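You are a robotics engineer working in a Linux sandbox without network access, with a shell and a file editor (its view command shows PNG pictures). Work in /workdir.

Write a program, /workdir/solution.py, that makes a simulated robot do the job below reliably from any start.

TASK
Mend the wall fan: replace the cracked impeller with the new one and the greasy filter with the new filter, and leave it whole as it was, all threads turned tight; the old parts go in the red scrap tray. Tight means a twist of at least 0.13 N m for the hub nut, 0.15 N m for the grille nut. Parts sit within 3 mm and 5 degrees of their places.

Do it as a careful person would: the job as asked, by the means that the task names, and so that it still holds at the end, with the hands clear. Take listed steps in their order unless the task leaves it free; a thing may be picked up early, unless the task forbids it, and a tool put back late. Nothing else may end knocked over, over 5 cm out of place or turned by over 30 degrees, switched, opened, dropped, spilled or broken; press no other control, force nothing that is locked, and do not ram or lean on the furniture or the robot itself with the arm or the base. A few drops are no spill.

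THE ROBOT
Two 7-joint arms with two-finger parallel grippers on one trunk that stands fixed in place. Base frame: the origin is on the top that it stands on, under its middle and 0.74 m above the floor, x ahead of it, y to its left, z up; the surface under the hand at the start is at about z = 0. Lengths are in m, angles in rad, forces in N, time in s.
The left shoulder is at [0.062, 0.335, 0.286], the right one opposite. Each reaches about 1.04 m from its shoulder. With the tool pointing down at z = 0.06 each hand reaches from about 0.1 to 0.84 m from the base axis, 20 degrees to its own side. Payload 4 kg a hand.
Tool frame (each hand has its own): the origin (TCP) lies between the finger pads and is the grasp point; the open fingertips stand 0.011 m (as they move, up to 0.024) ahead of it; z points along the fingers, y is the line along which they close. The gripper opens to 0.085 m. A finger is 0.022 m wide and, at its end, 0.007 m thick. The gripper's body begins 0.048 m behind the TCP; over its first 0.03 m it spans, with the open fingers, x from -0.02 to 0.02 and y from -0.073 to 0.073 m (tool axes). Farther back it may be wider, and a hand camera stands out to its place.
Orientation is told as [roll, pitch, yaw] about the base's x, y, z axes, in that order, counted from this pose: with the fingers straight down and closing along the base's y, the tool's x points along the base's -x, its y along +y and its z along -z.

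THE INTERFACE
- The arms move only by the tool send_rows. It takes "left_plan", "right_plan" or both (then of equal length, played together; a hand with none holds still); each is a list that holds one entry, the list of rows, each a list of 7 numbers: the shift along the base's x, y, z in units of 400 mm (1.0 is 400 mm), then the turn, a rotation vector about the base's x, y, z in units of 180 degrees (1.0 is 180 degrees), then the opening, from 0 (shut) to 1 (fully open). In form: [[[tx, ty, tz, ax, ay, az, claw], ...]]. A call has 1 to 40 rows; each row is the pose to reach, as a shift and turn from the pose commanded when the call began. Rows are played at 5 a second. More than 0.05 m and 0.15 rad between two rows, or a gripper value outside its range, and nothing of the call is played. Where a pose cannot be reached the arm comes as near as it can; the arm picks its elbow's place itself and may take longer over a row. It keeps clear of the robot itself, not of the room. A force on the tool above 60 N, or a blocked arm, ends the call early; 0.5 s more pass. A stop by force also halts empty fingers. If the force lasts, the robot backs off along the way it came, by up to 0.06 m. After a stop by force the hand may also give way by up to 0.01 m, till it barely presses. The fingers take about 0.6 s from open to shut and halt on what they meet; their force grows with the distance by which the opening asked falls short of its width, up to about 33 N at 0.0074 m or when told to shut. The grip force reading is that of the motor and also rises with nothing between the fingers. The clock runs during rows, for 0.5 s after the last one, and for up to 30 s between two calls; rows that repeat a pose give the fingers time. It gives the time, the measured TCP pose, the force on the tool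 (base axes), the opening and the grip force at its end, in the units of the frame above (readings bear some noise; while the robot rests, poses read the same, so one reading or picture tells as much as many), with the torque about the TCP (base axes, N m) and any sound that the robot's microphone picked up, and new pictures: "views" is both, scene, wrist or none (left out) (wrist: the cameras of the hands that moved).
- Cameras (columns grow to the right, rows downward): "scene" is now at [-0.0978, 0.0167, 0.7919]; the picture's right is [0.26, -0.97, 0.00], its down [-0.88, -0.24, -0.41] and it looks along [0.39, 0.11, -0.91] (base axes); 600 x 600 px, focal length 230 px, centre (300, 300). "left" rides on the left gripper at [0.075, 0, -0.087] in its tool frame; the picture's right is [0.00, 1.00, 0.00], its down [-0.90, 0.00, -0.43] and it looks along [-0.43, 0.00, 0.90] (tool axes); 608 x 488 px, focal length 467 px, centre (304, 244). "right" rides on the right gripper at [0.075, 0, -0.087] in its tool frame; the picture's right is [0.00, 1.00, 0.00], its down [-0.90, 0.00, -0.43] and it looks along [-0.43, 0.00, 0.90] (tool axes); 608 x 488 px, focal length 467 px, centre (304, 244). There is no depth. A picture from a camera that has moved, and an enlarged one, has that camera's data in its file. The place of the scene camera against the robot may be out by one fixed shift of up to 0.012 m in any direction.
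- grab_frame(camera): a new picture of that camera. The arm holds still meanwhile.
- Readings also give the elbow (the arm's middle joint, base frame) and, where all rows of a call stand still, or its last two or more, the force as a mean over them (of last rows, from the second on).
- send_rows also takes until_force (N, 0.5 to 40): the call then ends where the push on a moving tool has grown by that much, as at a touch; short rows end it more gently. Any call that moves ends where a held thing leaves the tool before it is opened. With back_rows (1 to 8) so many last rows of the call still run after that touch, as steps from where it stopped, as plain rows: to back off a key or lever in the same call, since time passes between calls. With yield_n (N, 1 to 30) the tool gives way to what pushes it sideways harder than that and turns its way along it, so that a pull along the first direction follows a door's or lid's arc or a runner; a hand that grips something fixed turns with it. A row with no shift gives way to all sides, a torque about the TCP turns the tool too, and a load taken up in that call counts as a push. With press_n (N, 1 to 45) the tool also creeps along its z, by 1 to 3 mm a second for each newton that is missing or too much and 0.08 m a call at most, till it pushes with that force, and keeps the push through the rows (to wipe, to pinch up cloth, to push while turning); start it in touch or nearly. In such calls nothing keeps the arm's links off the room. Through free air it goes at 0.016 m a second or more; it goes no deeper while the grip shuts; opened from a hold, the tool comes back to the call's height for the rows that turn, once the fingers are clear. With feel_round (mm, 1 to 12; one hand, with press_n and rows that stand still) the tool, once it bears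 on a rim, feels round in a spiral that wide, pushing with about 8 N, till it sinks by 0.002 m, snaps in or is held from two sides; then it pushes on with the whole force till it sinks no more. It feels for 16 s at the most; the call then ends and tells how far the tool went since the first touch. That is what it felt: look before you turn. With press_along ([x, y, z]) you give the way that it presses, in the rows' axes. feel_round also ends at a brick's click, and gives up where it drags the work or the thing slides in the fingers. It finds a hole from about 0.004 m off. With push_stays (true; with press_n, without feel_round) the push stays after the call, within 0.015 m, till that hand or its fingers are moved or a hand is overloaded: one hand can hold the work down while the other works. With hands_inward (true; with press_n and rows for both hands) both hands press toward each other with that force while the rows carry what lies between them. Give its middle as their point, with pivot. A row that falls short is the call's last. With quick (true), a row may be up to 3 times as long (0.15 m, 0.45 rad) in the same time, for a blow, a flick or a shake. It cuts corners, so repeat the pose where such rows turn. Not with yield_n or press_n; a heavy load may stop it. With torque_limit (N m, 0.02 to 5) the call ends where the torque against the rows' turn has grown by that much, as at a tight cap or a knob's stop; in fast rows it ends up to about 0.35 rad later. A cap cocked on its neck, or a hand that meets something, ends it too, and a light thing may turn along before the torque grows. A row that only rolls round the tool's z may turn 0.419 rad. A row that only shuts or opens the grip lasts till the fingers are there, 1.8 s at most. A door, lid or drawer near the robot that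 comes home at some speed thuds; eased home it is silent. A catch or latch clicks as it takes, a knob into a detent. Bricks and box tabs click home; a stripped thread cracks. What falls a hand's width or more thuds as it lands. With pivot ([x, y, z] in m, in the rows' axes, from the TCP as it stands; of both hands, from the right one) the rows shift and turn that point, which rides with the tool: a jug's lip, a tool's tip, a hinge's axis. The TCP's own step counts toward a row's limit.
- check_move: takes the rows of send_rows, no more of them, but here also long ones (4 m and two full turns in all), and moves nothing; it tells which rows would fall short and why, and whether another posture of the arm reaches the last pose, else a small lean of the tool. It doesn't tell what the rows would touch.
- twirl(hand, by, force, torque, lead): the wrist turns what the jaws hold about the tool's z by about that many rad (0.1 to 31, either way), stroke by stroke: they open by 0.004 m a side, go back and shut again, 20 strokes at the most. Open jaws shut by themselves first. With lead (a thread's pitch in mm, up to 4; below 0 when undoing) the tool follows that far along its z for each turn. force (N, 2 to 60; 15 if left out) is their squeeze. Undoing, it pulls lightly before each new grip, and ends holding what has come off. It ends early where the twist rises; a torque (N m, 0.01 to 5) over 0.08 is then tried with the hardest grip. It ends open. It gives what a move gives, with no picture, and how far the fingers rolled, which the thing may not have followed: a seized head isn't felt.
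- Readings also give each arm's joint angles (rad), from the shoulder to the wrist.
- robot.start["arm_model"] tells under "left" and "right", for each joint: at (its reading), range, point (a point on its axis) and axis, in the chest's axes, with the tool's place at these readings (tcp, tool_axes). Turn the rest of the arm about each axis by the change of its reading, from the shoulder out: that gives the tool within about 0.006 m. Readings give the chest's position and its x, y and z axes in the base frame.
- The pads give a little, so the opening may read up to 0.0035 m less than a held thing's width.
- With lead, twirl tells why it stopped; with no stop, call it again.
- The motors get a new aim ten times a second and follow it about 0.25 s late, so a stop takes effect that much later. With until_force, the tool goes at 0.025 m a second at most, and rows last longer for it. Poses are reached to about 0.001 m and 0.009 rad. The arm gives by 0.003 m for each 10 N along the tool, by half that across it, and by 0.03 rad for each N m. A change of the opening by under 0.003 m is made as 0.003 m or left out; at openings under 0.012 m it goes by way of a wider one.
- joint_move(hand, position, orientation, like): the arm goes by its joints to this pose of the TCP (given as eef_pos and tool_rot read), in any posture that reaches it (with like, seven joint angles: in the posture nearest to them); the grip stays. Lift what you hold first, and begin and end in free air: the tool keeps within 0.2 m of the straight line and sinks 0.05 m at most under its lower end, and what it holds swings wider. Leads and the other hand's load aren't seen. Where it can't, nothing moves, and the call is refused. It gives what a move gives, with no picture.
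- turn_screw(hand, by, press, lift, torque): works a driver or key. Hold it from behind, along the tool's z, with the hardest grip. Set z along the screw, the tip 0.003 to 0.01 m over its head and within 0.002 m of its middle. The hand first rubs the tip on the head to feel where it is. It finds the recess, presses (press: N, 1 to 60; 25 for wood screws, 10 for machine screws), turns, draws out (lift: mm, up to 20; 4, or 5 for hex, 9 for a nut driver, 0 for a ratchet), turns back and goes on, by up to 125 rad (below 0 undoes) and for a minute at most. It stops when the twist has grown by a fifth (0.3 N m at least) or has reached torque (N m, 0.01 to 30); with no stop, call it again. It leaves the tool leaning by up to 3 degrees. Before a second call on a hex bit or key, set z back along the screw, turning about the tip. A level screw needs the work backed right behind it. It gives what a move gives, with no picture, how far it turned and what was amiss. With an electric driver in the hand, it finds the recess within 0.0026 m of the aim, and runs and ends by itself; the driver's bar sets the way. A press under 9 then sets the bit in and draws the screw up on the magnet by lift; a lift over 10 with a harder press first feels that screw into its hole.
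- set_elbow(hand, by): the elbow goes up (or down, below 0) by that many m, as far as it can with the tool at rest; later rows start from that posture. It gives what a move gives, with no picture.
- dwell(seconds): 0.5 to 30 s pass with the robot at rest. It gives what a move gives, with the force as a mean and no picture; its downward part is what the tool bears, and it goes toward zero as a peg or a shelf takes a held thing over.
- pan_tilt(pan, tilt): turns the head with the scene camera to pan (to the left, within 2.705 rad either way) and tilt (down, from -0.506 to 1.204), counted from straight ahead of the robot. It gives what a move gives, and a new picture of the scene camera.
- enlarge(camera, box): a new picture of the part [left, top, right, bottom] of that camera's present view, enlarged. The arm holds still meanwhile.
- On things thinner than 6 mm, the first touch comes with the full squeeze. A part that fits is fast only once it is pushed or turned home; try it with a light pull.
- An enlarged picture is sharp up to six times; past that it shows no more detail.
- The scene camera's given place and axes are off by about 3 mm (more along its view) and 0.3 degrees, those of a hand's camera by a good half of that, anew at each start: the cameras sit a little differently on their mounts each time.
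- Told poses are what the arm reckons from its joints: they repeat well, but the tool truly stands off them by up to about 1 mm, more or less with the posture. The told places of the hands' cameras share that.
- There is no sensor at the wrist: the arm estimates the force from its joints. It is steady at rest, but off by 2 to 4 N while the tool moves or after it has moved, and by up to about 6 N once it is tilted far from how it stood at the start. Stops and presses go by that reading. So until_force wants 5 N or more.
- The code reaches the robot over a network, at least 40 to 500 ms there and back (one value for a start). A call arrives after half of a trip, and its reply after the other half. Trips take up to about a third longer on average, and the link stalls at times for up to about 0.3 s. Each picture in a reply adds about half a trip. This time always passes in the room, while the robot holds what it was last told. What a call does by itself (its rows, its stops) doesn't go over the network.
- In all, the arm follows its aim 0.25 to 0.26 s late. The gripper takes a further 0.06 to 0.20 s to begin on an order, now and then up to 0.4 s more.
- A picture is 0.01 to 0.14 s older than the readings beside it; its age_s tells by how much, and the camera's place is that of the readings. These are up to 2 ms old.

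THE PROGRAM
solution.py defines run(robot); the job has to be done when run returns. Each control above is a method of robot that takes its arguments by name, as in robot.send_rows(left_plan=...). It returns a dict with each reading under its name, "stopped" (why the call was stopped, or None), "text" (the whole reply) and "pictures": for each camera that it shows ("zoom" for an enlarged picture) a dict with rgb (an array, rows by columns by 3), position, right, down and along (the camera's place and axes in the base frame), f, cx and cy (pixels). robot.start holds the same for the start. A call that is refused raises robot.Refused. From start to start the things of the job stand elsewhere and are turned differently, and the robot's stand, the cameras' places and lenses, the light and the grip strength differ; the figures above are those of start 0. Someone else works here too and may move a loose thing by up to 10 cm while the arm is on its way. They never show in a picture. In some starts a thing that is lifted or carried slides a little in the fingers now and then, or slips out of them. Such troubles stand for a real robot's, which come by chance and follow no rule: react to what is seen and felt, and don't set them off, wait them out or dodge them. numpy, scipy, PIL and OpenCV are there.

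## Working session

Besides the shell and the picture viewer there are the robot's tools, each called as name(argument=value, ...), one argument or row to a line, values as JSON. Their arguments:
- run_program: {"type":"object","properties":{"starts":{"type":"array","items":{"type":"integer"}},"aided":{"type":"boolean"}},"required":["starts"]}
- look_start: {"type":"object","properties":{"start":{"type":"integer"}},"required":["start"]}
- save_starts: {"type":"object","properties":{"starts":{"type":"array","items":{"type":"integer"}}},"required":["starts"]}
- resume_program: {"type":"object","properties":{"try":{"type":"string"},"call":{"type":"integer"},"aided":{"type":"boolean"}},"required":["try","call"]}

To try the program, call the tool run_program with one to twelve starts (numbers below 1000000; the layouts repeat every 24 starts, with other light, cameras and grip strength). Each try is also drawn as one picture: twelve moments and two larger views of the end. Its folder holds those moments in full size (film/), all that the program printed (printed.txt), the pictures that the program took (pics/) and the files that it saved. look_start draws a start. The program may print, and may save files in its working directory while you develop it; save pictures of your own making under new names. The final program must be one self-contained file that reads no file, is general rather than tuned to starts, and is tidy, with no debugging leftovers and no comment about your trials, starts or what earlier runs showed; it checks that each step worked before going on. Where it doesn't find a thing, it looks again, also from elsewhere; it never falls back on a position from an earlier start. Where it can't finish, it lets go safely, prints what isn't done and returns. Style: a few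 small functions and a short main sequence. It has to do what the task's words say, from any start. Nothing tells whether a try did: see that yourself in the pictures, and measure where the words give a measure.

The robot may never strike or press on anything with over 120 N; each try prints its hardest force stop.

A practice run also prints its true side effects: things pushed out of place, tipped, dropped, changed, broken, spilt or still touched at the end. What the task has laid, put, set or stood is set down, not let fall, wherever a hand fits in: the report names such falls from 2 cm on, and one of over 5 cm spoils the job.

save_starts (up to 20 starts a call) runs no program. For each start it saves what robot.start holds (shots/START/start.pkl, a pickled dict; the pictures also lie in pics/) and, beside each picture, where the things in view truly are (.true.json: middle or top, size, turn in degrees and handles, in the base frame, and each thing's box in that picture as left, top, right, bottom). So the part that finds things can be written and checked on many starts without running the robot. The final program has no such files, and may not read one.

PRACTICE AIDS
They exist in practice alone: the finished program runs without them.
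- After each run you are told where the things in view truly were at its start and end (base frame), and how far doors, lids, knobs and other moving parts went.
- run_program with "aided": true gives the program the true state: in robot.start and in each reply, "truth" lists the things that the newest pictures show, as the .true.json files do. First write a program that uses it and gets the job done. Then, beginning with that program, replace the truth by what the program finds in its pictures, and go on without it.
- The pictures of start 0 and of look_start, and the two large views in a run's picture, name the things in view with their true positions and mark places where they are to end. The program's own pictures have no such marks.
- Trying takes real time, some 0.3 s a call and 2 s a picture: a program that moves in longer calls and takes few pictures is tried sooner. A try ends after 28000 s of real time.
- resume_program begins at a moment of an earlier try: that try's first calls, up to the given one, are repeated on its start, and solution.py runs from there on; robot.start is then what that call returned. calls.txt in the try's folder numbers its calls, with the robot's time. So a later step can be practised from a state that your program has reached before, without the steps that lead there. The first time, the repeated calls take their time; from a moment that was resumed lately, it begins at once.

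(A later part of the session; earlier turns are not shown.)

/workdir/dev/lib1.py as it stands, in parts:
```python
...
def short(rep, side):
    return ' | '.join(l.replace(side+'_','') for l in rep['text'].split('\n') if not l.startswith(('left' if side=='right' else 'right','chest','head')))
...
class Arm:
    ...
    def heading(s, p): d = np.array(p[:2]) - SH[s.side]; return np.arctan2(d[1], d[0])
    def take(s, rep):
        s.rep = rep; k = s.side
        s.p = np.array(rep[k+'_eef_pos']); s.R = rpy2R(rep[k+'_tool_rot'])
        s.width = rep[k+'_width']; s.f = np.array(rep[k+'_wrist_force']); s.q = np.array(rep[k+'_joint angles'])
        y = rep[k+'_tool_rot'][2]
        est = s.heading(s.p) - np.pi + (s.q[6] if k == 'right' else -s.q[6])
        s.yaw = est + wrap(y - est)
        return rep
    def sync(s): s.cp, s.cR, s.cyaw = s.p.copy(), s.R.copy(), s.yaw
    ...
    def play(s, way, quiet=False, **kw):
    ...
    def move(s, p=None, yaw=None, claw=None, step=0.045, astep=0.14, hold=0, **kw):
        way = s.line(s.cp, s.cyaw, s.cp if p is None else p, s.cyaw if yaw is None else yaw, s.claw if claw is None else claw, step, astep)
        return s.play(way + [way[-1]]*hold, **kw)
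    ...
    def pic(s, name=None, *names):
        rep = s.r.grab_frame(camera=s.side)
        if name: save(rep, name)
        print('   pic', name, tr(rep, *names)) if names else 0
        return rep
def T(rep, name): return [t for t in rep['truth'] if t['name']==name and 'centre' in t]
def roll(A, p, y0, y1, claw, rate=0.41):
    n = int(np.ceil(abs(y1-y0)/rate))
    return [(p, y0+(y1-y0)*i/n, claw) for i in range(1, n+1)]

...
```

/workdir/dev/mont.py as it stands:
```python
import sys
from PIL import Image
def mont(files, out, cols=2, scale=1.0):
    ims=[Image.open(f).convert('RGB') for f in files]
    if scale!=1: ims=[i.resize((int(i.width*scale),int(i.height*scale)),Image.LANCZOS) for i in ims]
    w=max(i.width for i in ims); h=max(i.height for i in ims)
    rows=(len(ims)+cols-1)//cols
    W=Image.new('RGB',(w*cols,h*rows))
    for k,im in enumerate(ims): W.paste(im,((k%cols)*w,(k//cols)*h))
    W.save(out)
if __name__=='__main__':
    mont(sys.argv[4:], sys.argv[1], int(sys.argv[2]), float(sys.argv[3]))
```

resume_program(
  try="011_start11",
  call=118,
  aided=true,
)

```text
start 11: the program ran to its end; ended at 454 s after 63 calls; force stops 0; side effects: none; picture: runs/012_start11/film.png
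truly, at the start (base frame, m): fan housing middle [0.318, 0.285, 0.055], turned -82.0 degrees; new impeller middle [0.094, 0.193, 0.012], turned -38.0 degrees; new filter middle [0.213, -0.13, 0.011], turned -143.0 degrees; fan grille middle [0.318, 0.285, 0.097], turned -82.0 degrees; grille nut middle [0.307, 0.358, 0.107], turned -82.0 degrees; grille nut middle [0.328, 0.211, 0.107], turned -82.0 degrees; greasy filter middle [0.318, 0.285, 0.083], turned -82.0 degrees; red scrap tray top [0.566, 0.481, 0.004], turned -135.0 degrees; leaflet middle [0.521, 0.08, 0.133], turned -145.0 degrees; red scrap tray middle [0.566, 0.481, 0.013], turned -135.0 degrees
truly, at the end (base frame, m): fan housing middle [0.315, 0.282, 0.055], turned -82.0 degrees; new impeller middle [0.094, 0.193, 0.012], turned -38.0 degrees; new filter middle [0.213, -0.13, 0.011], turned -143.0 degrees; fan grille middle [0.5, 0.664, 0.018], turned -135.0 degrees; hub nut middle [0.239, 0.089, 0.009], turned 168.0 degrees; grille nut middle [0.34, 0.499, 0.008], turned -75.0 degrees; grille nut middle [0.385, 0.534, 0.008], turned 79.0 degrees; cracked impeller middle [0.618, 0.531, 0.016], turned -82.0 degrees; leaflet middle [0.521, 0.08, 0.133], turned -145.0 degrees; red scrap tray middle [0.566, 0.481, 0.013], turned -135.0 degrees
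 0)]
l 408.5 [0.3152 0.2832 0.1798] -1.08 e [-1.8  0.2 -0.2] f [ 0.6  0.6 -1.1] tz 0.09 w 0.026 
l 411.2 [0.2391 0.0899 0.1797] -1.08 e [-0.9 -0.1 -0.3] f [-0.3 -1.3 -1.5] tz 0.1 w 0.026 
l 413.7 [0.2394 0.0893 0.039 ] -1.08 e [-0.6 -0.7 -0. ] f [-1.7 -1.3  0.6] tz 0.17 w 0.026 
l 416.0 [0.2391 0.0894 0.0253] -1.08 e [-0.9 -0.6 10.3] f [-1.7 -1.4 -1. ] tz 0.04 w 0.026 stopped in row 6 (left hand): the force on the tool changed by as much as was asked; the commanded pose now lies on the row's line
l 417.7 [0.2391 0.0893 0.0253] -1.08 e [ 0.  -0.1  0. ] f [-1.5 -1.5 -1.2] tz 0.05 w 0.0424 
l 420.1 [0.2395 0.0903 0.1805] -1.08 e [-0.5  0.3  0.5] f [-1.9 -0.9 -0.2] tz 0.06 w 0.0424 
l 422.1 [0.3165 0.283  0.1798] -1.42 e [-0.5  0.  -0.2] f [ 0.3 -0.7 -0.4] tz 0.01 w 0.0516 
   pic i0 [('fan housing', [0.315, 0.282, 0.055], -82.0, 0), ('hub nut', [0.239, 0.089, 0.009], 168.0, 0), ('cracked impeller', [0.315, 0.281, 0.04], -82.0, 0)]
l 424.1 [0.317  0.2828 0.1095] -1.43 e [ 0.  -0.2 -0.5] f [-0.8  0.3 -0.5] tz 0.18 w 0.0516 
l 427.5 [0.3162 0.2826 0.0656] -1.43 e [-0.8 -0.4 -0.4] f [-0.4  0.5 -1.2] tz 0.1 w 0.0516 
l 430.1 [0.3161 0.2827 0.0659] -1.43 e [-0.9 -0.3 -0.1] f [-0.4 -0.2  0.8] tz 0.14 w 0.04 
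   pic None [('fan housing', [0.315, 0.282, 0.055], -82.0, 0), ('hub nut', [0.239, 0.089, 0.009], 168.0, 0), ('cracked impeller', [0.316, 0.282, 0.04], -82.0, 0)]
l 433.5 [0.3167 0.2828 0.1104] -1.43 e [-0.3 -0.2  0.4] f [-1.  -1.3 -2.3] tz 0.02 w 0.04 
   pic None [('fan housing', [0.315, 0.282, 0.055], -82.0, 0), ('hub nut', [0.239, 0.089, 0.009], 168.0, 0), ('cracked impeller', [0.316, 0.281, 0.084], -82.0, 0)]
l 435.6 [0.3164 0.2827 0.1803] -1.43 e [-0.6 -0.3  0.3] f [-0.1 -0.5 -0.3] tz 0.0 w 0.04 
l 438.5 [0.6176 0.5329 0.1799] -1.43 e [-0.4 -0.1 -0.1] f [-0.2 -0.1  1.3] tz -0.01 w 0.04 
l 440.1 [0.6179 0.5333 0.0546] -1.43 e [-0.1  0.3  0.6] f [-0.4  0.1  0.4] tz -0.09 w 0.04 
l 442.1 [0.6171 0.5324 0.0421] -1.43 e [-0.9 -0.6 12.1] f [-0.2 -0.7  1.5] tz 0.12 w 0.04 stopped in row 5 (left hand): the force on the tool changed by as much as was asked; the commanded pose now lies on the row's line
l 443.7 [0.6172 0.5324 0.0421] -1.43 e [0.1 0.  0. ] f [ 0.3 -0.6  0.8] tz 0.12 w 0.0556 
l 446.9 [0.6187 0.534  0.1792] -1.43 e [ 0.7  1.  -0.8] f [-0.4  0.1  0.5] tz 0.13 w 0.0556 
l 450.3 [0.3177 0.284  0.1795] -1.43 e [ 0.7  1.  -0.5] f [-0.4 -0.5 -1.8] tz 0.02 w 0.0516 
l 452.5 [0.3176 0.284  0.1094] -1.43 e [ 0.6  1.  -0.6] f [-0.1  0.5 -0.4] tz 0.22 w 0.0516
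```

```bash
cd /workdir; R=$(ls -d runs/* | tail -1); grep -A0 "hub nut" $R/printed.txt | head -10 | cut -c1-100;  python3 dev/mont.py /tmp/a.png 3 0.85 $(ls $R/pics/*.png | tail -n 9)
```

```text
   pic None [('hub nut', [0.315, 0.282, 0.062], -95.0, 0)]
--
   pic None [('hub nut', [0.315, 0.282, 0.063], 163.0, 0)]
--
   pic None [('hub nut', [0.315, 0.282, 0.064], 62.0, 0)]
--
   pic None [('hub nut', [0.315, 0.282, 0.065], -41.0, 0)]
--
   pic None [('hub nut', [0.315, 0.282, 0.066], -143.0, 0)]
--
```

View /tmp/a.png

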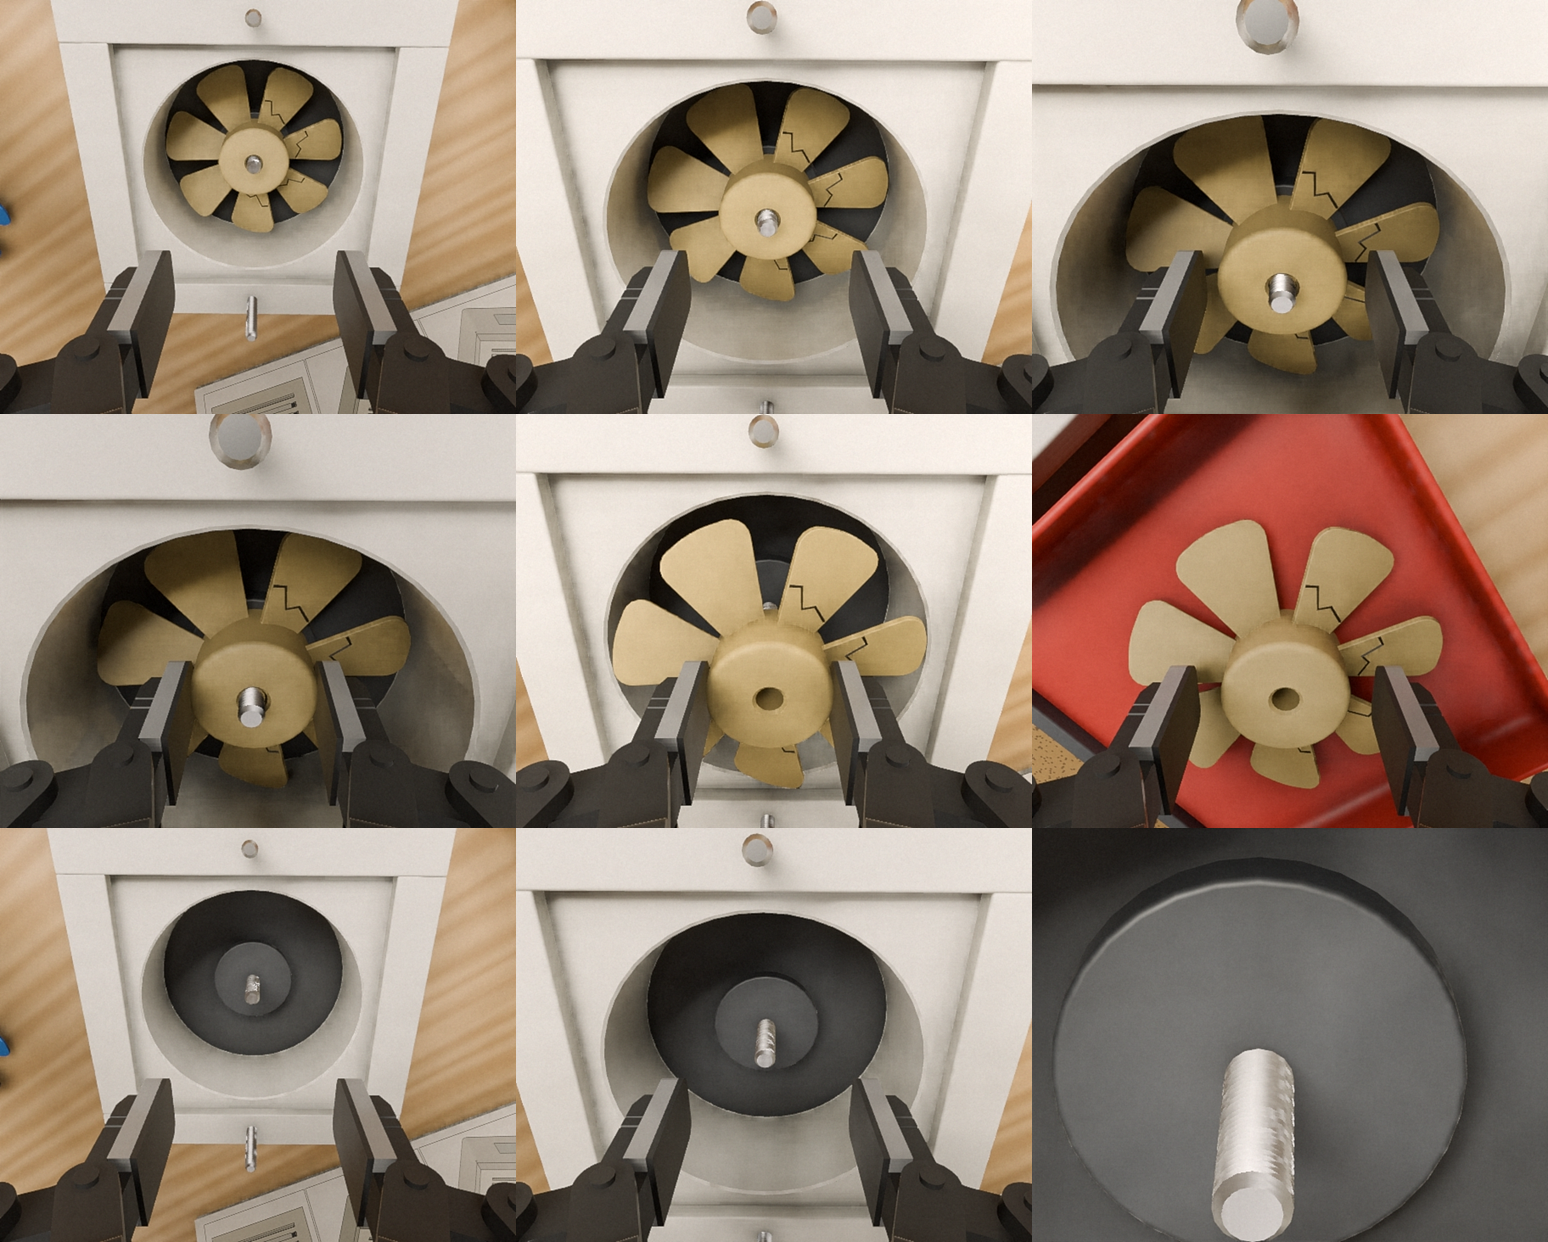

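```bash
cd /workdir; grep -B1 "^   pic None \[('hub nut" runs/012_start11/printed.txt | grep -v '^--' | paste - - | cut -c1-170; tail -1 runs/012_start11/calls.txt; cat > dev/e10.py <<'EOF'
def C(A, name):
    return np.array(T(A.r.grab_frame(camera='scene'), name)[0]['centre'][:2]) if not T(A.pic(), name) else np.array(T(A.pic(), name)[0]['centre'][:2])
def run(robot):
    A, B = Arm(robot,'left'), Arm(robot,'right')
    A.move([0.317,0.283,0.25]); A.move([0.30,0.62,0.3], 0.0)
    N=('hub nut','new impeller','fan housing')
    B.move([0.15,0.1,0.2], 0.9, claw=0.65); B.pic(None,*N)
    B.move([0.094,0.193,0.12], 1.3); B.pic(None,*N)
    B.move([0.094,0.193,0.038], step=0.02); B.move(claw=0.0); B.pic(None,*N)
    B.move([0.094,0.193,0.17]); B.move([0.315,0.282,0.17], 0.5);  B.pic(None,*N)
    B.move([0.315,0.282,0.112]); B.pic(None,*N)
    B.move([0.315,0.282,0.06], step=0.004, until_force=6); B.pic(None,*N)
EOF
cat dev/lib1.py dev/e10.py > solution.py
```

```text
l 320.2 [0.3149 0.2843 0.0796] -1.08 e [-2.1  1.3  0.6] f [-1.4  5.4  0.7] tz 0.02 w 0.0256 	   pic None [('hub nut', [0.315, 0.282, 0.062], -95.0, 0)]
l 330.8 [0.3156 0.283  0.0801] -1.08 e [-1.4  0.   0.4] f [-1.3  1.6  0.7] tz 0.16 w 0.026 	   pic None [('hub nut', [0.315, 0.282, 0.063], 163.0, 0)]
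l 340.9 [0.3152 0.2832 0.0808] -1.07 e [-1.8  0.2  0.4] f [-0.1  2.1  1.1] tz -0.05 w 0.0256 	   pic None [('hub nut', [0.315, 0.282, 0.064], 62.0, 0)]
l 350.7 [0.3155 0.2825 0.0818] -1.08 e [-1.5 -0.5  0.6] f [-1.  -0.5  1.3] tz 0.1 w 0.026 	   pic None [('hub nut', [0.315, 0.282, 0.065], -41.0, 0)]
l 360.9 [0.3157 0.2827 0.0824] -1.08 e [-1.3 -0.3  0.5] f [-0.2  0.6  0.6] tz 0.05 w 0.0256 	   pic None [('hub nut', [0.315, 0.282, 0.066], -143.0, 0)]
l 371.0 [0.3155 0.2831 0.0832] -1.08 e [-1.5  0.1  0.6] f [ 0.  -0.1  0.1] tz 0.11 w 0.026 	   pic None [('hub nut', [0.315, 0.282, 0.067], 114.0, 0)]
l 381.4 [0.3155 0.2829 0.084 ] -1.07 e [-1.5 -0.1  0.7] f [-1.6 -0.9  3.2] tz 0.09 w 0.0256 	   pic None [('hub nut', [0.315, 0.282, 0.068], 13.0, 0)]
l 391.5 [0.3159 0.2825 0.0842] -1.07 e [-1.1 -0.5  0.2] f [ 0.1 -0.4 -0.4] tz 0.24 w 0.0256 	   pic None [('hub nut', [0.315, 0.282, 0.068], -90.0, 0)]
l 402.1 [0.3154 0.2827 0.0849] -1.08 e [-1.6 -0.3  0.1] f [-0.6 -0.5 -0.8] tz 0.07 w 0.026 	   pic None [('hub nut', [0.315, 0.282, 0.068], 168.0, 1)]
181 453.5 s enlarge
```

resume_program(
  try="012_start11",
  call=180,
  aided=true,
)

```text
start 11: the program ran to its end; ended at 481 s after 16 calls; force stops 0; side effects: wf impeller is still touched; picture: runs/013_start11/film.png
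truly, at the start (base frame, m): fan housing middle [0.318, 0.285, 0.055], turned -82.0 degrees; new impeller middle [0.094, 0.193, 0.012], turned -38.0 degrees; new filter middle [0.213, -0.13, 0.011], turned -143.0 degrees; fan grille middle [0.318, 0.285, 0.097], turned -82.0 degrees; grille nut middle [0.307, 0.358, 0.107], turned -82.0 degrees; grille nut middle [0.328, 0.211, 0.107], turned -82.0 degrees; greasy filter middle [0.318, 0.285, 0.083], turned -82.0 degrees; red scrap tray top [0.566, 0.481, 0.004], turned -135.0 degrees; leaflet middle [0.521, 0.08, 0.133], turned -145.0 degrees; red scrap tray middle [0.566, 0.481, 0.013], turned -135.0 degrees
truly, at the end (base frame, m): fan housing middle [0.315, 0.282, 0.055], turned -82.0 degrees; new impeller middle [0.315, 0.281, 0.04], turned -84.0 degrees; new filter middle [0.213, -0.13, 0.011], turned -143.0 degrees; fan grille middle [0.5, 0.664, 0.018], turned -135.0 degrees; hub nut middle [0.239, 0.089, 0.009], turned 168.0 degrees; grille nut middle [0.34, 0.499, 0.008], turned -75.0 degrees; grille nut middle [0.385, 0.534, 0.008], turned 79.0 degrees; greasy filter middle [0.516, 0.43, 0.015], turned -135.0 degrees; leaflet middle [0.521, 0.08, 0.133], turned -145.0 degrees; red scrap tray middle [0.566, 0.481, 0.013], turned -135.0 degrees
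l 454.9 [0.3166 0.2831 0.2498] -1.43 e [-0.4  0.1 -0.2] f [-0.2 -1.4 -0.4] tz 0.04 w 0.0516 
l 458.0 [0.3003 0.6208 0.3004] 0.01 e [0.3 0.8 0.4] f [-0.4 -0.4 -1. ] tz -0.04 w 0.0516 
r 461.1 [0.1501 0.0994 0.2007] 0.9 e [ 0.1 -0.6  0.7] f [ 0.6 -0.8  0.8] tz -0.04 w 0.0552 
   pic None [('fan housing', [0.315, 0.282, 0.055], -82.0, 0), ('new impeller', [0.094, 0.193, 0.012], -38.0, 0), ('hub nut', [0.239, 0.089, 0.009], 168.0, 0)]
r 463.4 [0.094  0.1928 0.1193] 1.3 e [ 0.  -0.2 -0.7] f [ 0.8 -0.8  2.8] tz 0.04 w 0.0552 
   pic None [('fan housing', [0.315, 0.282, 0.055], -82.0, 0), ('new impeller', [0.094, 0.193, 0.012], -38.0, 0), ('hub nut', [0.239, 0.089, 0.009], 168.0, 0)]
r 466.7 [0.0937 0.1928 0.0385] 1.3 e [-0.3 -0.2  0.5] f [ 0.1 -1.3  1.9] tz 0.19 w 0.0552 
r 468.1 [0.0937 0.1927 0.0385] 1.3 e [-0.3 -0.3  0.5] f [ 0.4 -1.3  2.1] tz 0.19 w 0.04 
   pic None [('fan housing', [0.315, 0.282, 0.055], -82.0, 0), ('new impeller', [0.094, 0.193, 0.012], -38.0, 0), ('hub nut', [0.239, 0.089, 0.009], 168.0, 0)]
r 471.0 [0.0931 0.193  0.1701] 1.3 e [-0.9  0.   0.1] f [ 0.7 -0.6  0.2] tz 0.01 w 0.04 
r 473.5 [0.3151 0.2814 0.1694] 0.5 e [ 0.1 -0.6 -0.6] f [-1.  -0.4  0.6] tz 0.0 w 0.04 
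   pic None [('fan housing', [0.315, 0.282, 0.055], -82.0, 0), ('new impeller', [0.315, 0.281, 0.143], -84.0, 0), ('hub nut', [0.239, 0.089, 0.009], 168.0, 0)]
r 475.4 [0.3152 0.2814 0.1112] 0.5 e [ 0.2 -0.6 -0.8] f [-0.4 -0.5  0.4] tz 0.1 w 0.04 
   pic None [('fan housing', [0.315, 0.282, 0.055], -82.0, 0), ('new impeller', [0.316, 0.281, 0.085], -84.0, 0), ('hub nut', [0.239, 0.089, 0.009], 168.0, 0)]
r 479.8 [0.3141 0.2817 0.0664] 0.5 e [-0.9 -0.3  6.4] f [-0.5 -0.1  1.9] tz 0.01 w 0.04 stopped in row 13 (right hand): the force on the tool changed by as much as was asked; the commanded pose now lies on the row's li
   pic None [('fan housing', [0.315, 0.282, 0.055], -82.0, 0), ('new impeller', [0.315, 0.281, 0.04], -84.0, 0), ('hub nut', [0.239, 0.089, 0.009], 168.0, 0)]
```

```bash
cd /workdir; R=$(ls -d runs/* | tail -1); head -8 $R/printed.txt | cut -c1-300;  python3 dev/mont.py /tmp/a.png 3 0.7 $(ls $R/pics/*.png | tail -n 6)
```

```text
l 454.9 [0.3166 0.2831 0.2498] -1.43 e [-0.4  0.1 -0.2] f [-0.2 -1.4 -0.4] tz 0.04 w 0.0516 
l 458.0 [0.3003 0.6208 0.3004] 0.01 e [0.3 0.8 0.4] f [-0.4 -0.4 -1. ] tz -0.04 w 0.0516 
r 461.1 [0.1501 0.0994 0.2007] 0.9 e [ 0.1 -0.6  0.7] f [ 0.6 -0.8  0.8] tz -0.04 w 0.0552 
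   pic None [('fan housing', [0.315, 0.282, 0.055], -82.0, 0), ('new impeller', [0.094, 0.193, 0.012], -38.0, 0), ('hub nut', [0.239, 0.089, 0.009], 168.0, 0)]
r 463.4 [0.094  0.1928 0.1193] 1.3 e [ 0.  -0.2 -0.7] f [ 0.8 -0.8  2.8] tz 0.04 w 0.0552 
   pic None [('fan housing', [0.315, 0.282, 0.055], -82.0, 0), ('new impeller', [0.094, 0.193, 0.012], -38.0, 0), ('hub nut', [0.239, 0.089, 0.009], 168.0, 0)]
r 466.7 [0.0937 0.1928 0.0385] 1.3 e [-0.3 -0.2  0.5] f [ 0.1 -1.3  1.9] tz 0.19 w 0.0552 
r 468.1 [0.0937 0.1927 0.0385] 1.3 e [-0.3 -0.3  0.5] f [ 0.4 -1.3  2.1] tz 0.19 w 0.04 
```

View /tmp/a.png

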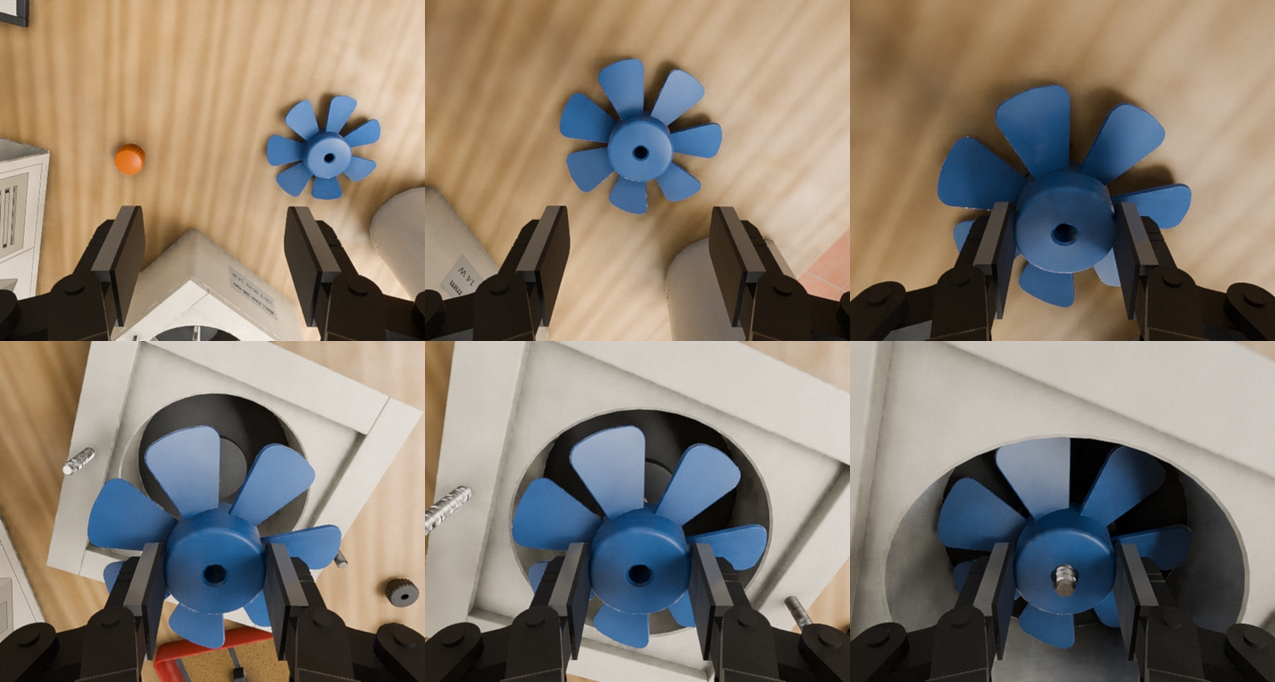

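```bash
cd /workdir; tail -1 runs/013_start11/calls.txt; cat > dev/e11.py <<'EOF'
def run(robot):
    B = Arm(robot,'right')
    N=('hub nut','new impeller','fan housing')
    B.move(claw=0.6); B.move([0.315,0.282,0.17])
    B.move([0.239,0.089,0.17], 0.5, claw=0.45); B.move([0.239,0.089,0.027]); B.move(claw=0.0); B.pic(None,*N)
    B.move([0.239,0.089,0.17]); B.move([0.315,0.282,0.17]); c=[0.315,0.282]
    h=B.heading(c); hi,lo=h-0.9,h-5.4; op=0.038/0.085
    B.move([*c,0.10], hi); B.pic(None,*N)
    B.move([*c,0.07], step=0.004, until_force=6); B.pic(None,*N)
    p=np.array([*c,B.p[2]])
    for k in range(6):
        way=roll(B,p,hi,lo,0.0); n=len(way)
        way=[(q-[0,0,0.0009*(i+1)/n],y,cl) for i,(q,y,cl) in enumerate(way)]
        B.play([(p,hi,0.0)]+way, torque_limit=0.3); B.pic(None,*N); print(B.q, B.rep['right_elbow'], [l for l in B.rep['text'].split('\n') if 'allow' in l])
        p=way[-1][0]
        if B.rep['stopped']: break
        B.play([(p,lo,op)]+roll(B,p,lo,hi,op), quiet=True)
EOF
cat dev/lib1.py dev/e11.py > solution.py
```

```text
196 480.2 s grab_frame
```

resume_program(
  try="013_start11",
  call=196,
  aided=true,
)

```text
start 11: the program ran to its end; ended at 573 s after 30 calls; force stops 0; side effects: none; picture: runs/014_start11/film.png
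truly, at the start (base frame, m): fan housing middle [0.318, 0.285, 0.055], turned -82.0 degrees; new impeller middle [0.094, 0.193, 0.012], turned -38.0 degrees; new filter middle [0.213, -0.13, 0.011], turned -143.0 degrees; fan grille middle [0.318, 0.285, 0.097], turned -82.0 degrees; grille nut middle [0.307, 0.358, 0.107], turned -82.0 degrees; grille nut middle [0.328, 0.211, 0.107], turned -82.0 degrees; greasy filter middle [0.318, 0.285, 0.083], turned -82.0 degrees; red scrap tray top [0.566, 0.481, 0.004], turned -135.0 degrees; leaflet middle [0.521, 0.08, 0.133], turned -145.0 degrees; red scrap tray middle [0.566, 0.481, 0.013], turned -135.0 degrees
truly, at the end (base frame, m): fan housing middle [0.315, 0.282, 0.055], turned -82.0 degrees; new impeller middle [0.315, 0.281, 0.04], turned -84.0 degrees; new filter middle [0.213, -0.13, 0.011], turned -143.0 degrees; fan grille middle [0.5, 0.664, 0.018], turned -135.0 degrees; hub nut middle [0.315, 0.282, 0.063], turned 50.0 degrees; grille nut middle [0.34, 0.499, 0.008], turned -75.0 degrees; grille nut middle [0.385, 0.534, 0.008], turned 79.0 degrees; greasy filter middle [0.516, 0.43, 0.015], turned -135.0 degrees; leaflet middle [0.521, 0.08, 0.133], turned -145.0 degrees; red scrap tray middle [0.566, 0.481, 0.013], turned -135.0 degrees
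 housing', [0.315, 0.282, 0.055], -82.0, 0), ('new impeller', [0.315, 0.281, 0.04], -84.0, 0), ('hub nut', [0.315, 0.282, 0.068], 155.0, 0)]
r 505.3 [0.3144 0.2824 0.0868] -4.22 e [-0.6  0.4  0. ] f [0.4 0.2 2. ] tz 0.11 w 0.026 
   pic None [('fan housing', [0.315, 0.282, 0.055], -82.0, 0), ('new impeller', [0.315, 0.281, 0.04], -84.0, 0), ('hub nut', [0.315, 0.282, 0.067], -102.0, 0)]
[ 1.461  1.145  0.876  0.862 -0.789  1.398 -1.909] [0.1101, 0.0521, 0.455] ["right joints allow a turn about the tool's z of: [1.222, -5.411]"]
r 519.3 [0.3149 0.2818 0.086 ] -4.23 e [-0.1 -0.2  0.1] f [-1.4 -0.8  0.8] tz 0.07 w 0.0256 
   pic None [('fan housing', [0.315, 0.282, 0.055], -82.0, 0), ('new impeller', [0.315, 0.281, 0.04], -84.0, 0), ('hub nut', [0.315, 0.282, 0.067], -1.0, 0)]
[ 1.471  1.157  0.918  0.86  -0.827  1.415 -1.902] [0.106, 0.055, 0.4499] ["right joints allow a turn about the tool's z of: [1.222, -5.411]"]
r 530.9 [0.3149 0.2816 0.0852] -4.23 e [-0.1 -0.4  0.2] f [ 0.5 -1.4  1.4] tz 0.08 w 0.0256 
   pic None [('fan housing', [0.315, 0.282, 0.055], -82.0, 0), ('new impeller', [0.315, 0.281, 0.04], -84.0, 0), ('hub nut', [0.315, 0.282, 0.066], 103.0, 0)]
[ 1.461  1.14   0.866  0.876 -0.785  1.384 -1.911] [0.11, 0.0509, 0.4568] ["right joints allow a turn about the tool's z of: [1.222, -5.411]"]
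r 544.2 [0.3148 0.2818 0.0846] -4.23 e [-0.2 -0.2  0.5] f [-0.6 -0.5  2.3] tz 0.16 w 0.026 
   pic None [('fan housing', [0.315, 0.282, 0.055], -82.0, 0), ('new impeller', [0.315, 0.281, 0.04], -84.0, 0), ('hub nut', [0.315, 0.282, 0.065], -155.0, 0)]
[ 1.459  1.143  0.866  0.869 -0.785  1.388 -1.915] [0.1111, 0.052, 0.4561] ["right joints allow a turn about the tool's z of: [1.222, -5.411]"]
r 555.6 [0.3149 0.2818 0.0835] -4.23 e [-0.1 -0.2  0.3] f [1.6 0.9 1. ] tz 0.05 w 0.0256 
   pic None [('fan housing', [0.315, 0.282, 0.055], -82.0, 0), ('new impeller', [0.315, 0.281, 0.04], -84.0, 0), ('hub nut', [0.315, 0.282, 0.064], -53.0, 0)]
[ 1.461  1.145  0.864  0.867 -0.78   1.388 -1.916] [0.11, 0.052, 0.455] ["right joints allow a turn about the tool's z of: [1.222, -5.411]"]
r 567.0 [0.315  0.2818 0.0826] -4.23 e [ 0.  -0.2  0.3] f [0.5 0.7 2.7] tz 0.02 w 0.026 
   pic None [('fan housing', [0.315, 0.282, 0.055], -82.0, 0), ('new impeller', [0.315, 0.281, 0.04], -84.0, 0), ('hub nut', [0.315, 0.282, 0.063], 50.0, 0)]
[ 1.459  1.145  0.864  0.871 -0.784  1.384 -1.915] [0.1102, 0.0519, 0.455] ["right joints allow a turn about the tool's z of: [1.222, -5.411]"]
```

```bash
cd /workdir; R=$(ls -d runs/* | tail -1); head -16 $R/printed.txt | cut -c1-300
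```

```text
r 482.0 [0.3143 0.2818 0.0664] 0.5 e [ 0.   0.  -0.1] f [-0.6  0.2  1.3] tz 0.0 w 0.0508 
r 483.6 [0.315  0.2814 0.1701] 0.5 e [ 0.  -0.6  0.1] f [ 1.1 -0.6  0.5] tz 0.02 w 0.0508 
r 486.3 [0.239  0.0887 0.1707] 0.5 e [ 0.  -0.3  0.7] f [-0.7  0.   1.2] tz 0.11 w 0.038 
r 488.0 [0.2385 0.0895 0.0278] 0.5 e [-0.5  0.5  0.8] f [ 1.6 -1.7  1.9] tz -0.08 w 0.038 
r 489.6 [0.2386 0.0892 0.0285] 0.49 e [-0.4  0.2  1.5] f [ 1.4 -1.2  1.8] tz 0.0 w 0.026 
   pic None [('fan housing', [0.315, 0.282, 0.055], -82.0, 0), ('new impeller', [0.315, 0.281, 0.04], -84.0, 0), ('hub nut', [0.238, 0.089, 0.009], 168.0, 0)]
r 492.8 [0.239  0.0894 0.1698] 0.49 e [ 0.   0.4 -0.2] f [-0.4 -0.7  1.2] tz 0.06 w 0.026 
r 495.0 [0.315  0.2822 0.1698] 0.49 e [ 0.   0.2 -0.2] f [ 0.6 -0.2  1.1] tz 0.04 w 0.026 
r 496.5 [0.3153 0.2826 0.1006] 0.28 e [0.3 0.6 0.6] f [ 0.8 -0.9  1.3] tz 0.02 w 0.026 
   pic None [('fan housing', [0.315, 0.282, 0.055], -82.0, 0), ('new impeller', [0.315, 0.281, 0.04], -84.0, 0), ('hub nut', [0.315, 0.282, 0.08], 155.0, 0)]
r 499.2 [0.3153 0.2822 0.0877] 0.28 e [ 0.3  0.2 17.7] f [0.6 0.  2.3] tz 0.07 w 0.026 stopped in row 6 (right hand): the force on the tool changed by as much as was asked; the commanded pose now lies on the row's lin
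   pic None [('fan housing', [0.315, 0.282, 0.055], -82.0, 0), ('new impeller', [0.315, 0.281, 0.04], -84.0, 0), ('hub nut', [0.315, 0.282, 0.068], 155.0, 0)]
r 505.3 [0.3144 0.2824 0.0868] -4.22 e [-0.6  0.4  0. ] f [0.4 0.2 2. ] tz 0.11 w 0.026 
   pic None [('fan housing', [0.315, 0.282, 0.055], -82.0, 0), ('new impeller', [0.315, 0.281, 0.04], -84.0, 0), ('hub nut', [0.315, 0.282, 0.067], -102.0, 0)]
[ 1.461  1.145  0.876  0.862 -0.789  1.398 -1.909] [0.1101, 0.0521, 0.455] ["right joints allow a turn about the tool's z of: [1.222, -5.411]"]
r 519.3 [0.3149 0.2818 0.086 ] -4.23 e [-0.1 -0.2  0.1] f [-1.4 -0.8  0.8] tz 0.07 w 0.0256 
```

```bash
cd /workdir; tail -1 runs/014_start11/calls.txt; cat > dev/e12.py <<'EOF'
def run(robot):
    B = Arm(robot,'right')
    N=('hub nut','fan housing')
    rep=B.take(robot.twirl(hand='right', by=14.0, force=15, torque=0.2, lead=1.25)); B.sync(); B.claw=B.width/0.085; print(short(rep,'right')); B.pic(None,*N)
    rep=B.take(robot.twirl(hand='right', by=3.0, force=15, torque=0.2, lead=1.25)); B.sync(); B.claw=B.width/0.085; print(short(rep,'right')); B.pic(None,*N)
    h=B.heading(B.p)
    B.play(roll(B,B.cp,B.cyaw,h-2.0,B.claw))
    B.move(claw=0.0, hold=2)
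    for k in range(12):
        B.move(yaw=B.cyaw-0.04, hold=2); B.pic(None,*N)
EOF
cat dev/lib1.py dev/e12.py > solution.py
```

```text
226 573.1 s send_rows
```

resume_program(
  try="014_start11",
  call=226,
  aided=true,
)

```text
start 11: the program ran to its end; ended at 663 s after 30 calls; force stops 0; side effects: wf spinner is still touched; picture: runs/015_start11/film.png
truly, at the start (base frame, m): fan housing middle [0.318, 0.285, 0.055], turned -82.0 degrees; new impeller middle [0.094, 0.193, 0.012], turned -38.0 degrees; new filter middle [0.213, -0.13, 0.011], turned -143.0 degrees; fan grille middle [0.318, 0.285, 0.097], turned -82.0 degrees; grille nut middle [0.307, 0.358, 0.107], turned -82.0 degrees; grille nut middle [0.328, 0.211, 0.107], turned -82.0 degrees; greasy filter middle [0.318, 0.285, 0.083], turned -82.0 degrees; red scrap tray top [0.566, 0.481, 0.004], turned -135.0 degrees; leaflet middle [0.521, 0.08, 0.133], turned -145.0 degrees; red scrap tray middle [0.566, 0.481, 0.013], turned -135.0 degrees
truly, at the end (base frame, m): fan housing middle [0.315, 0.282, 0.055], turned -82.0 degrees; new impeller middle [0.315, 0.281, 0.04], turned -85.0 degrees; new filter middle [0.213, -0.13, 0.011], turned -143.0 degrees; fan grille middle [0.5, 0.664, 0.018], turned -135.0 degrees; hub nut middle [0.315, 0.282, 0.061], turned 177.0 degrees; grille nut middle [0.34, 0.499, 0.008], turned -75.0 degrees; grille nut middle [0.385, 0.534, 0.008], turned 79.0 degrees; cracked impeller middle [0.618, 0.531, 0.016], turned -82.0 degrees; greasy filter middle [0.516, 0.43, 0.015], turned -135.0 degrees; leaflet middle [0.521, 0.08, 0.133], turned -145.0 degrees; red scrap tray middle [0.566, 0.481, 0.013], turned -135.0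 degrees
-0.3  1.7] tz 0.13 w 0.0388 
r 636.9 [0.3148 0.2819 0.0803] -0.83 e [0.  0.2 0.1] f [0.4 0.1 1.1] tz 0.23 w 0.026 
r 638.5 [0.3146 0.2821 0.0803] -0.86 e [-0.2  0.4  0.1] f [0.8 1.4 0.6] tz 0.27 w 0.026 
   pic None [('fan housing', [0.315, 0.282, 0.055], -82.0, 0), ('hub nut', [0.315, 0.282, 0.061], 179.0, 0)]
r 640.7 [0.3148 0.282  0.0803] -0.9 e [0.  0.3 0.1] f [0.7 0.2 1.8] tz 0.39 w 0.0256 
   pic None [('fan housing', [0.315, 0.282, 0.055], -82.0, 0), ('hub nut', [0.315, 0.282, 0.061], 179.0, 0)]
r 642.9 [0.3146 0.2821 0.0803] -0.94 e [-0.2  0.4  0.1] f [ 0.8 -0.4  0.3] tz 0.34 w 0.0256 
   pic None [('fan housing', [0.315, 0.282, 0.055], -82.0, 0), ('hub nut', [0.315, 0.282, 0.061], 179.0, 0)]
r 645.1 [0.3147 0.282  0.0802] -0.98 e [-0.1  0.3  0. ] f [-0.2 -0.5  0.8] tz 0.54 w 0.0256 
   pic None [('fan housing', [0.315, 0.282, 0.055], -82.0, 0), ('hub nut', [0.315, 0.282, 0.061], 179.0, 0)]
r 647.3 [0.3147 0.282  0.0802] -1.02 e [-0.1  0.3  0. ] f [0.4 0.  1.8] tz 0.39 w 0.0256 
   pic None [('fan housing', [0.315, 0.282, 0.055], -82.0, 0), ('hub nut', [0.315, 0.282, 0.061], 178.0, 0)]
r 649.5 [0.3147 0.282  0.0802] -1.06 e [-0.1  0.3  0. ] f [1.2 0.1 2.2] tz 0.44 w 0.0256 
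   pic None [('fan housing', [0.315, 0.282, 0.055], -82.0, 0), ('hub nut', [0.315, 0.282, 0.061], 178.0, 0)]
r 651.7 [0.3148 0.282  0.0802] -1.1 e [0.  0.3 0. ] f [0.5 1.  1.5] tz 0.18 w 0.0256 
   pic None [('fan housing', [0.315, 0.282, 0.055], -82.0, 0), ('hub nut', [0.315, 0.282, 0.061], 178.0, 0)]
r 653.9 [0.3149 0.2819 0.0802] -1.14 e [0.1 0.2 0. ] f [-0.6 -0.3  1.3] tz 0.28 w 0.026 
   pic None [('fan housing', [0.315, 0.282, 0.055], -82.0, 0), ('hub nut', [0.315, 0.282, 0.061], 177.0, 0)]
r 656.0 [0.3148 0.282  0.0801] -1.18 e [ 0.   0.3 -0.1] f [0.2 0.7 1.9] tz 0.11 w 0.026 
   pic None [('fan housing', [0.315, 0.282, 0.055], -82.0, 0), ('hub nut', [0.315, 0.282, 0.061], 177.0, 0)]
r 658.2 [0.3149 0.2819 0.0801] -1.22 e [ 0.1  0.2 -0.1] f [ 0.8 -0.8  2. ] tz 0.32 w 0.026 
   pic None [('fan housing', [0.315, 0.282, 0.055], -82.0, 0), ('hub nut', [0.315, 0.282, 0.061], 177.0, 0)]
r 660.3 [0.3149 0.282  0.0801] -1.26 e [ 0.1  0.3 -0.1] f [ 0.3 -0.3  2.3] tz 0.22 w 0.026 
   pic None [('fan housing', [0.315, 0.282, 0.055], -82.0, 0), ('hub nut', [0.315, 0.282, 0.061], 177.0, 0)]
r 662.6 [0.3149 0.282  0.08  ] -1.3 e [ 0.1  0.3 -0.2] f [0.4 1.  1.4] tz 0.12 w 0.026 
   pic None [('fan housing', [0.315, 0.282, 0.055], -82.0, 0), ('hub nut', [0.315, 0.282, 0.061], 177.0, 0)]
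```

```bash
cd /workdir; R=$(ls -d runs/* | tail -1); head -8 $R/printed.txt | cut -c1-600
```

```text
clock: 619.0 | eef_pos: [0.3144, 0.2817, 0.0802] | tool_rot: [-0.003, 0.005, -2.911] | wrist_force: [1.5, -0.5, 1.2] | mean force: [1.49, -0.45, 1.26] | torque: [0.0, 0.25, -0.02] | width: 0.0388 | grip_force: 0.0 | joint angles: [1.141, 1.052, -0.093, 0.862, 0.089, 1.223, -0.988] | elbow: [0.217, -0.0001, 0.4949] | fingers rolled: 10.228 | strokes: 5 | stopped: the twist at the wrist rose to the torque asked for
   pic None [('fan housing', [0.315, 0.282, 0.055], -82.0, 0), ('hub nut', [0.315, 0.282, 0.061], -178.0, 0)]
clock: 631.4 | eef_pos: [0.3148, 0.2817, 0.0802] | tool_rot: [-0.002, 0.007, -2.97] | wrist_force: [1.1, 1.0, 1.2] | mean force: [1.08, 0.96, 1.14] | torque: [-0.14, 0.16, -0.01] | width: 0.0388 | grip_force: 0.1 | joint angles: [1.148, 1.054, -0.077, 0.86, 0.075, 1.225, -1.042] | elbow: [0.2151, 0.001, 0.4938] | fingers rolled: 0.017 | strokes: 2 | stopped: the twist at the wrist rose to the torque asked for
   pic None [('fan housing', [0.315, 0.282, 0.055], -82.0, 0), ('hub nut', [0.315, 0.282, 0.061], 179.0, 0)]
r 635.1 [0.3147 0.2816 0.0801] -0.82 e [-0.1 -0.1 -0.1] f [ 0.3 -0.3  1.7] tz 0.13 w 0.0388 
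r 636.9 [0.3148 0.2819 0.0803] -0.83 e [0.  0.2 0.1] f [0.4 0.1 1.1] tz 0.23 w 0.026 
r 638.5 [0.3146 0.2821 0.0803] -0.86 e [-0.2  0.4  0.1] f [0.8 1.4 0.6] tz 0.27 w 0.026 
   pic None [('fan housing', [0.315, 0.282, 0.055], -82.0, 0), ('hub nut', [0.315, 0.282, 0.061], 179.0, 0)]
```

```bash
cd /workdir; tail -1 runs/015_start11/calls.txt; cat > dev/e13.py <<'EOF'
def run(robot):
    B = Arm(robot,'right'); A = Arm(robot,'left')
    N=('new filter','fan housing'); c=[0.315,0.282]
    rep=B.take(robot.twirl(hand='right', by=2.0, force=15, torque=1.0, lead=1.25)); B.sync(); B.claw=B.width/0.085; print(short(rep,'right')); B.pic(None,'hub nut','fan housing')
    B.move([*c,0.17]); y=np.radians(-143+180)
    B.move([0.213,-0.13,0.17], y, claw=0.4); B.pic(); B.move([0.213,-0.13,0.032]); B.move(claw=0.0); B.pic(None,*N)
    B.move([0.213,-0.13,0.17]); B.move([*c,0.17], np.radians(-82)); B.pic(None,*N); B.move([*c,0.118]); B.pic()
    B.move([*c,0.09], step=0.004, until_force=6); B.move(claw=0.4); B.pic(None,*N); B.move([*c,0.2]); B.pic('nf'); B.move([0.22,-0.08,0.3], 0)
    N=('fan grille','fan housing')
    A.move([0.5,0.664,0.2], np.radians(-135), claw=0.45); A.pic('gr'); A.move([0.5,0.664,0.046]); A.move(claw=0.0); A.pic(None,*N)
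    A.move([0.5,0.664,0.18]); A.move([*c,0.18], np.radians(-82)); A.move([*c,0.162]); A.pic(None,*N)
    A.move([*c,0.11], step=0.004, until_force=6); A.pic(None,*N); A.move(claw=0.45); A.move([*c,0.18]); A.pic('ga',*N)
    N=('grille nut','fan housing')
    A.move([0.34,0.499,0.18], -0.8); A.move([0.34,0.499,0.027]); A.move(claw=0.0); A.move([0.34,0.499,0.18])
    c=np.array(c)+0.074*np.array([np.cos(np.radians(98)),np.sin(np.radians(98))])
    h=A.heading(c); hi,lo=h-0.9,h-5.4; op=0.038/0.085
    A.move([*c,0.15], hi); A.pic(); A.move([*c,0.12], step=0.004, until_force=6); A.pic(None,*N)
    p=np.array([*c,A.p[2]])
    for k in range(7):
        way=roll(A,p,hi,lo,0.0); n=len(way)
        way=[(q-[0,0,0.00072*(i+1)/n],y,cl) for i,(q,y,cl) in enumerate(way)]
        A.play([(p,hi,0.0)]+way, torque_limit=0.3)
        p=way[-1][0]
        if A.rep['stopped']: break
        A.play([(p,lo,op)]+roll(A,p,lo,hi,op), quiet=True)
    A.pic(None,*N)
    for tq in (0.25,0.25,1.0):
        rep=A.take(robot.twirl(hand='left', by=14.0 if tq<1 else 2, force=15, torque=tq, lead=1.0)); print(short(rep,'left')); A.pic(None,*N)
EOF
cat dev/lib1.py dev/e13.py > solution.py
```

```text
256 663.1 s grab_frame
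```

resume_program(
  try="015_start11",
  call=256,
  aided=true,
)

```text
start 11: the program ran to its end; ended at 886 s after 62 calls; force stops 0; side effects: none; picture: runs/016_start11/film.png
truly, at the start (base frame, m): fan housing middle [0.318, 0.285, 0.055], turned -82.0 degrees; new impeller middle [0.094, 0.193, 0.012], turned -38.0 degrees; new filter middle [0.213, -0.13, 0.011], turned -143.0 degrees; fan grille middle [0.318, 0.285, 0.097], turned -82.0 degrees; grille nut middle [0.307, 0.358, 0.107], turned -82.0 degrees; grille nut middle [0.328, 0.211, 0.107], turned -82.0 degrees; greasy filter middle [0.318, 0.285, 0.083], turned -82.0 degrees; red scrap tray top [0.566, 0.481, 0.004], turned -135.0 degrees; leaflet middle [0.521, 0.08, 0.133], turned -145.0 degrees; red scrap tray middle [0.566, 0.481, 0.013], turned -135.0 degrees
truly, at the end (base frame, m): fan housing middle [0.314, 0.283, 0.055], turned -83.0 degrees; new filter middle [0.315, 0.284, 0.083], turned 97.0 degrees; fan grille middle [0.313, 0.283, 0.097], turned -83.0 degrees; grille nut middle [0.305, 0.356, 0.107], turned -96.0 degrees; cracked impeller middle [0.618, 0.531, 0.016], turned -82.0 degrees; greasy filter middle [0.516, 0.43, 0.015], turned -135.0 degrees; red scrap tray top [0.566, 0.481, 0.004], turned -135.0 degrees; red scrap tray middle [0.566, 0.481, 0.013], turned -135.0 degrees; leaflet middle [0.521, 0.08, 0.133], turned -145.0 degrees
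le nut', [0.385, 0.534, 0.008], 79.0, 0)]
l 746.7 [0.3038 0.3565 0.1315] -5.3 e [-0.9  1.2  0. ] f [-2.  -0.1  0.8] tz 0.0 w 0.0268 
l 756.8 [0.3055 0.357  0.1308] -5.3 e [0.8 1.7 0. ] f [2.  2.2 0. ] tz -0.11 w 0.0268 
l 766.6 [0.3039 0.3564 0.1299] -5.3 e [-0.8  1.1 -0.1] f [-3.   2.   0.7] tz 0.11 w 0.0268 
l 777.2 [0.3052 0.357  0.1295] -5.3 e [0.5 1.7 0.2] f [-0.7  2.7 -1.5] tz 0.17 w 0.0268 
l 786.6 [0.3048 0.3567 0.1283] -5.3 e [ 0.1  1.4 -0.3] f [-0.4  2.6 -0.7] tz -0.09 w 0.0268 
l 796.3 [0.3054 0.3571 0.1277] -5.3 e [ 0.7  1.8 -0.2] f [-0.7  2.  -1.2] tz -0.01 w 0.0268 
l 805.9 [0.3046 0.3566 0.127 ] -5.3 e [-0.1  1.3 -0.2] f [-2.4  1.6 -1. ] tz 0.05 w 0.0268 
   pic None [('fan housing', [0.314, 0.282, 0.055], -82.0, 0), ('grille nut', [0.304, 0.356, 0.108], -85.0, 0), ('grille nut', [0.385, 0.534, 0.008], 79.0, 0)]
clock: 843.0 | eef_pos: [0.3041, 0.356, 0.1262] | tool_rot: [-0.002, -0.003, -2.979] | wrist_force: [-0.2, -1.6, -1.1] | mean force: [-0.23, -1.55, -1.06] | torque: [0.28, 0.01, 0.07] | width: 0.0396 | grip_force: 0.0 | joint angles: [0.105, 0.178, 0.246, 2.395, -0.077, 0.578, 0.04] | elbow: [0.1361, 0.328, 0.7] | fingers rolled: 6.074 | strokes: 4 | stopped: the twist at the wrist rose to the torque asked for
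   pic None [('fan housing', [0.314, 0.282, 0.055], -82.0, 0), ('grille nut', [0.304, 0.356, 0.107], -88.0, 0), ('grille nut', [0.385, 0.534, 0.008], 79.0, 0)]
clock: 876.3 | eef_pos: [0.3053, 0.3583, 0.1281] | tool_rot: [0.004, -0.005, 1.59] | wrist_force: [-0.2, -1.5, -0.8] | mean force: [-0.19, -1.47, -0.72] | torque: [0.2, -0.16, -0.08] | width: 0.0404 | grip_force: 0.0 | joint angles: [-1.031, 0.41, -1.162, 2.354, 0.6, 0.714, 0.976] | elbow: [0.135, 0.4741, 0.674] | fingers rolled: 4.765 | strokes: 4 | stopped: the twist at the wrist rose to the torque asked for
   pic None [('fan housing', [0.314, 0.283, 0.055], -83.0, 0), ('grille nut', [0.305, 0.356, 0.107], -95.0, 0), ('grille nut', [0.385, 0.534, 0.008], 79.0, 0)]
clock: 885.4 | eef_pos: [0.3068, 0.3564, 0.1292] | tool_rot: [0.002, 0.004, -0.412] | wrist_force: [-1.1, -0.5, -2.1] | mean force: [-1.1, -0.54, -2.08] | torque: [0.0, -0.18, 0.07] | width: 0.0396 | grip_force: 0.0 | joint angles: [-1.121, 0.806, -1.602, 2.347, 0.955, 1.087, 2.471] | elbow: [0.18, 0.6052, 0.5821] | fingers rolled: 2.007 | strokes: 2
   pic None [('fan housing', [0.314, 0.283, 0.055], -83.0, 0), ('grille nut', [0.305, 0.356, 0.107], -96.0, 0), ('grille nut', [0.385, 0.534, 0.008], 79.0, 0)]
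```

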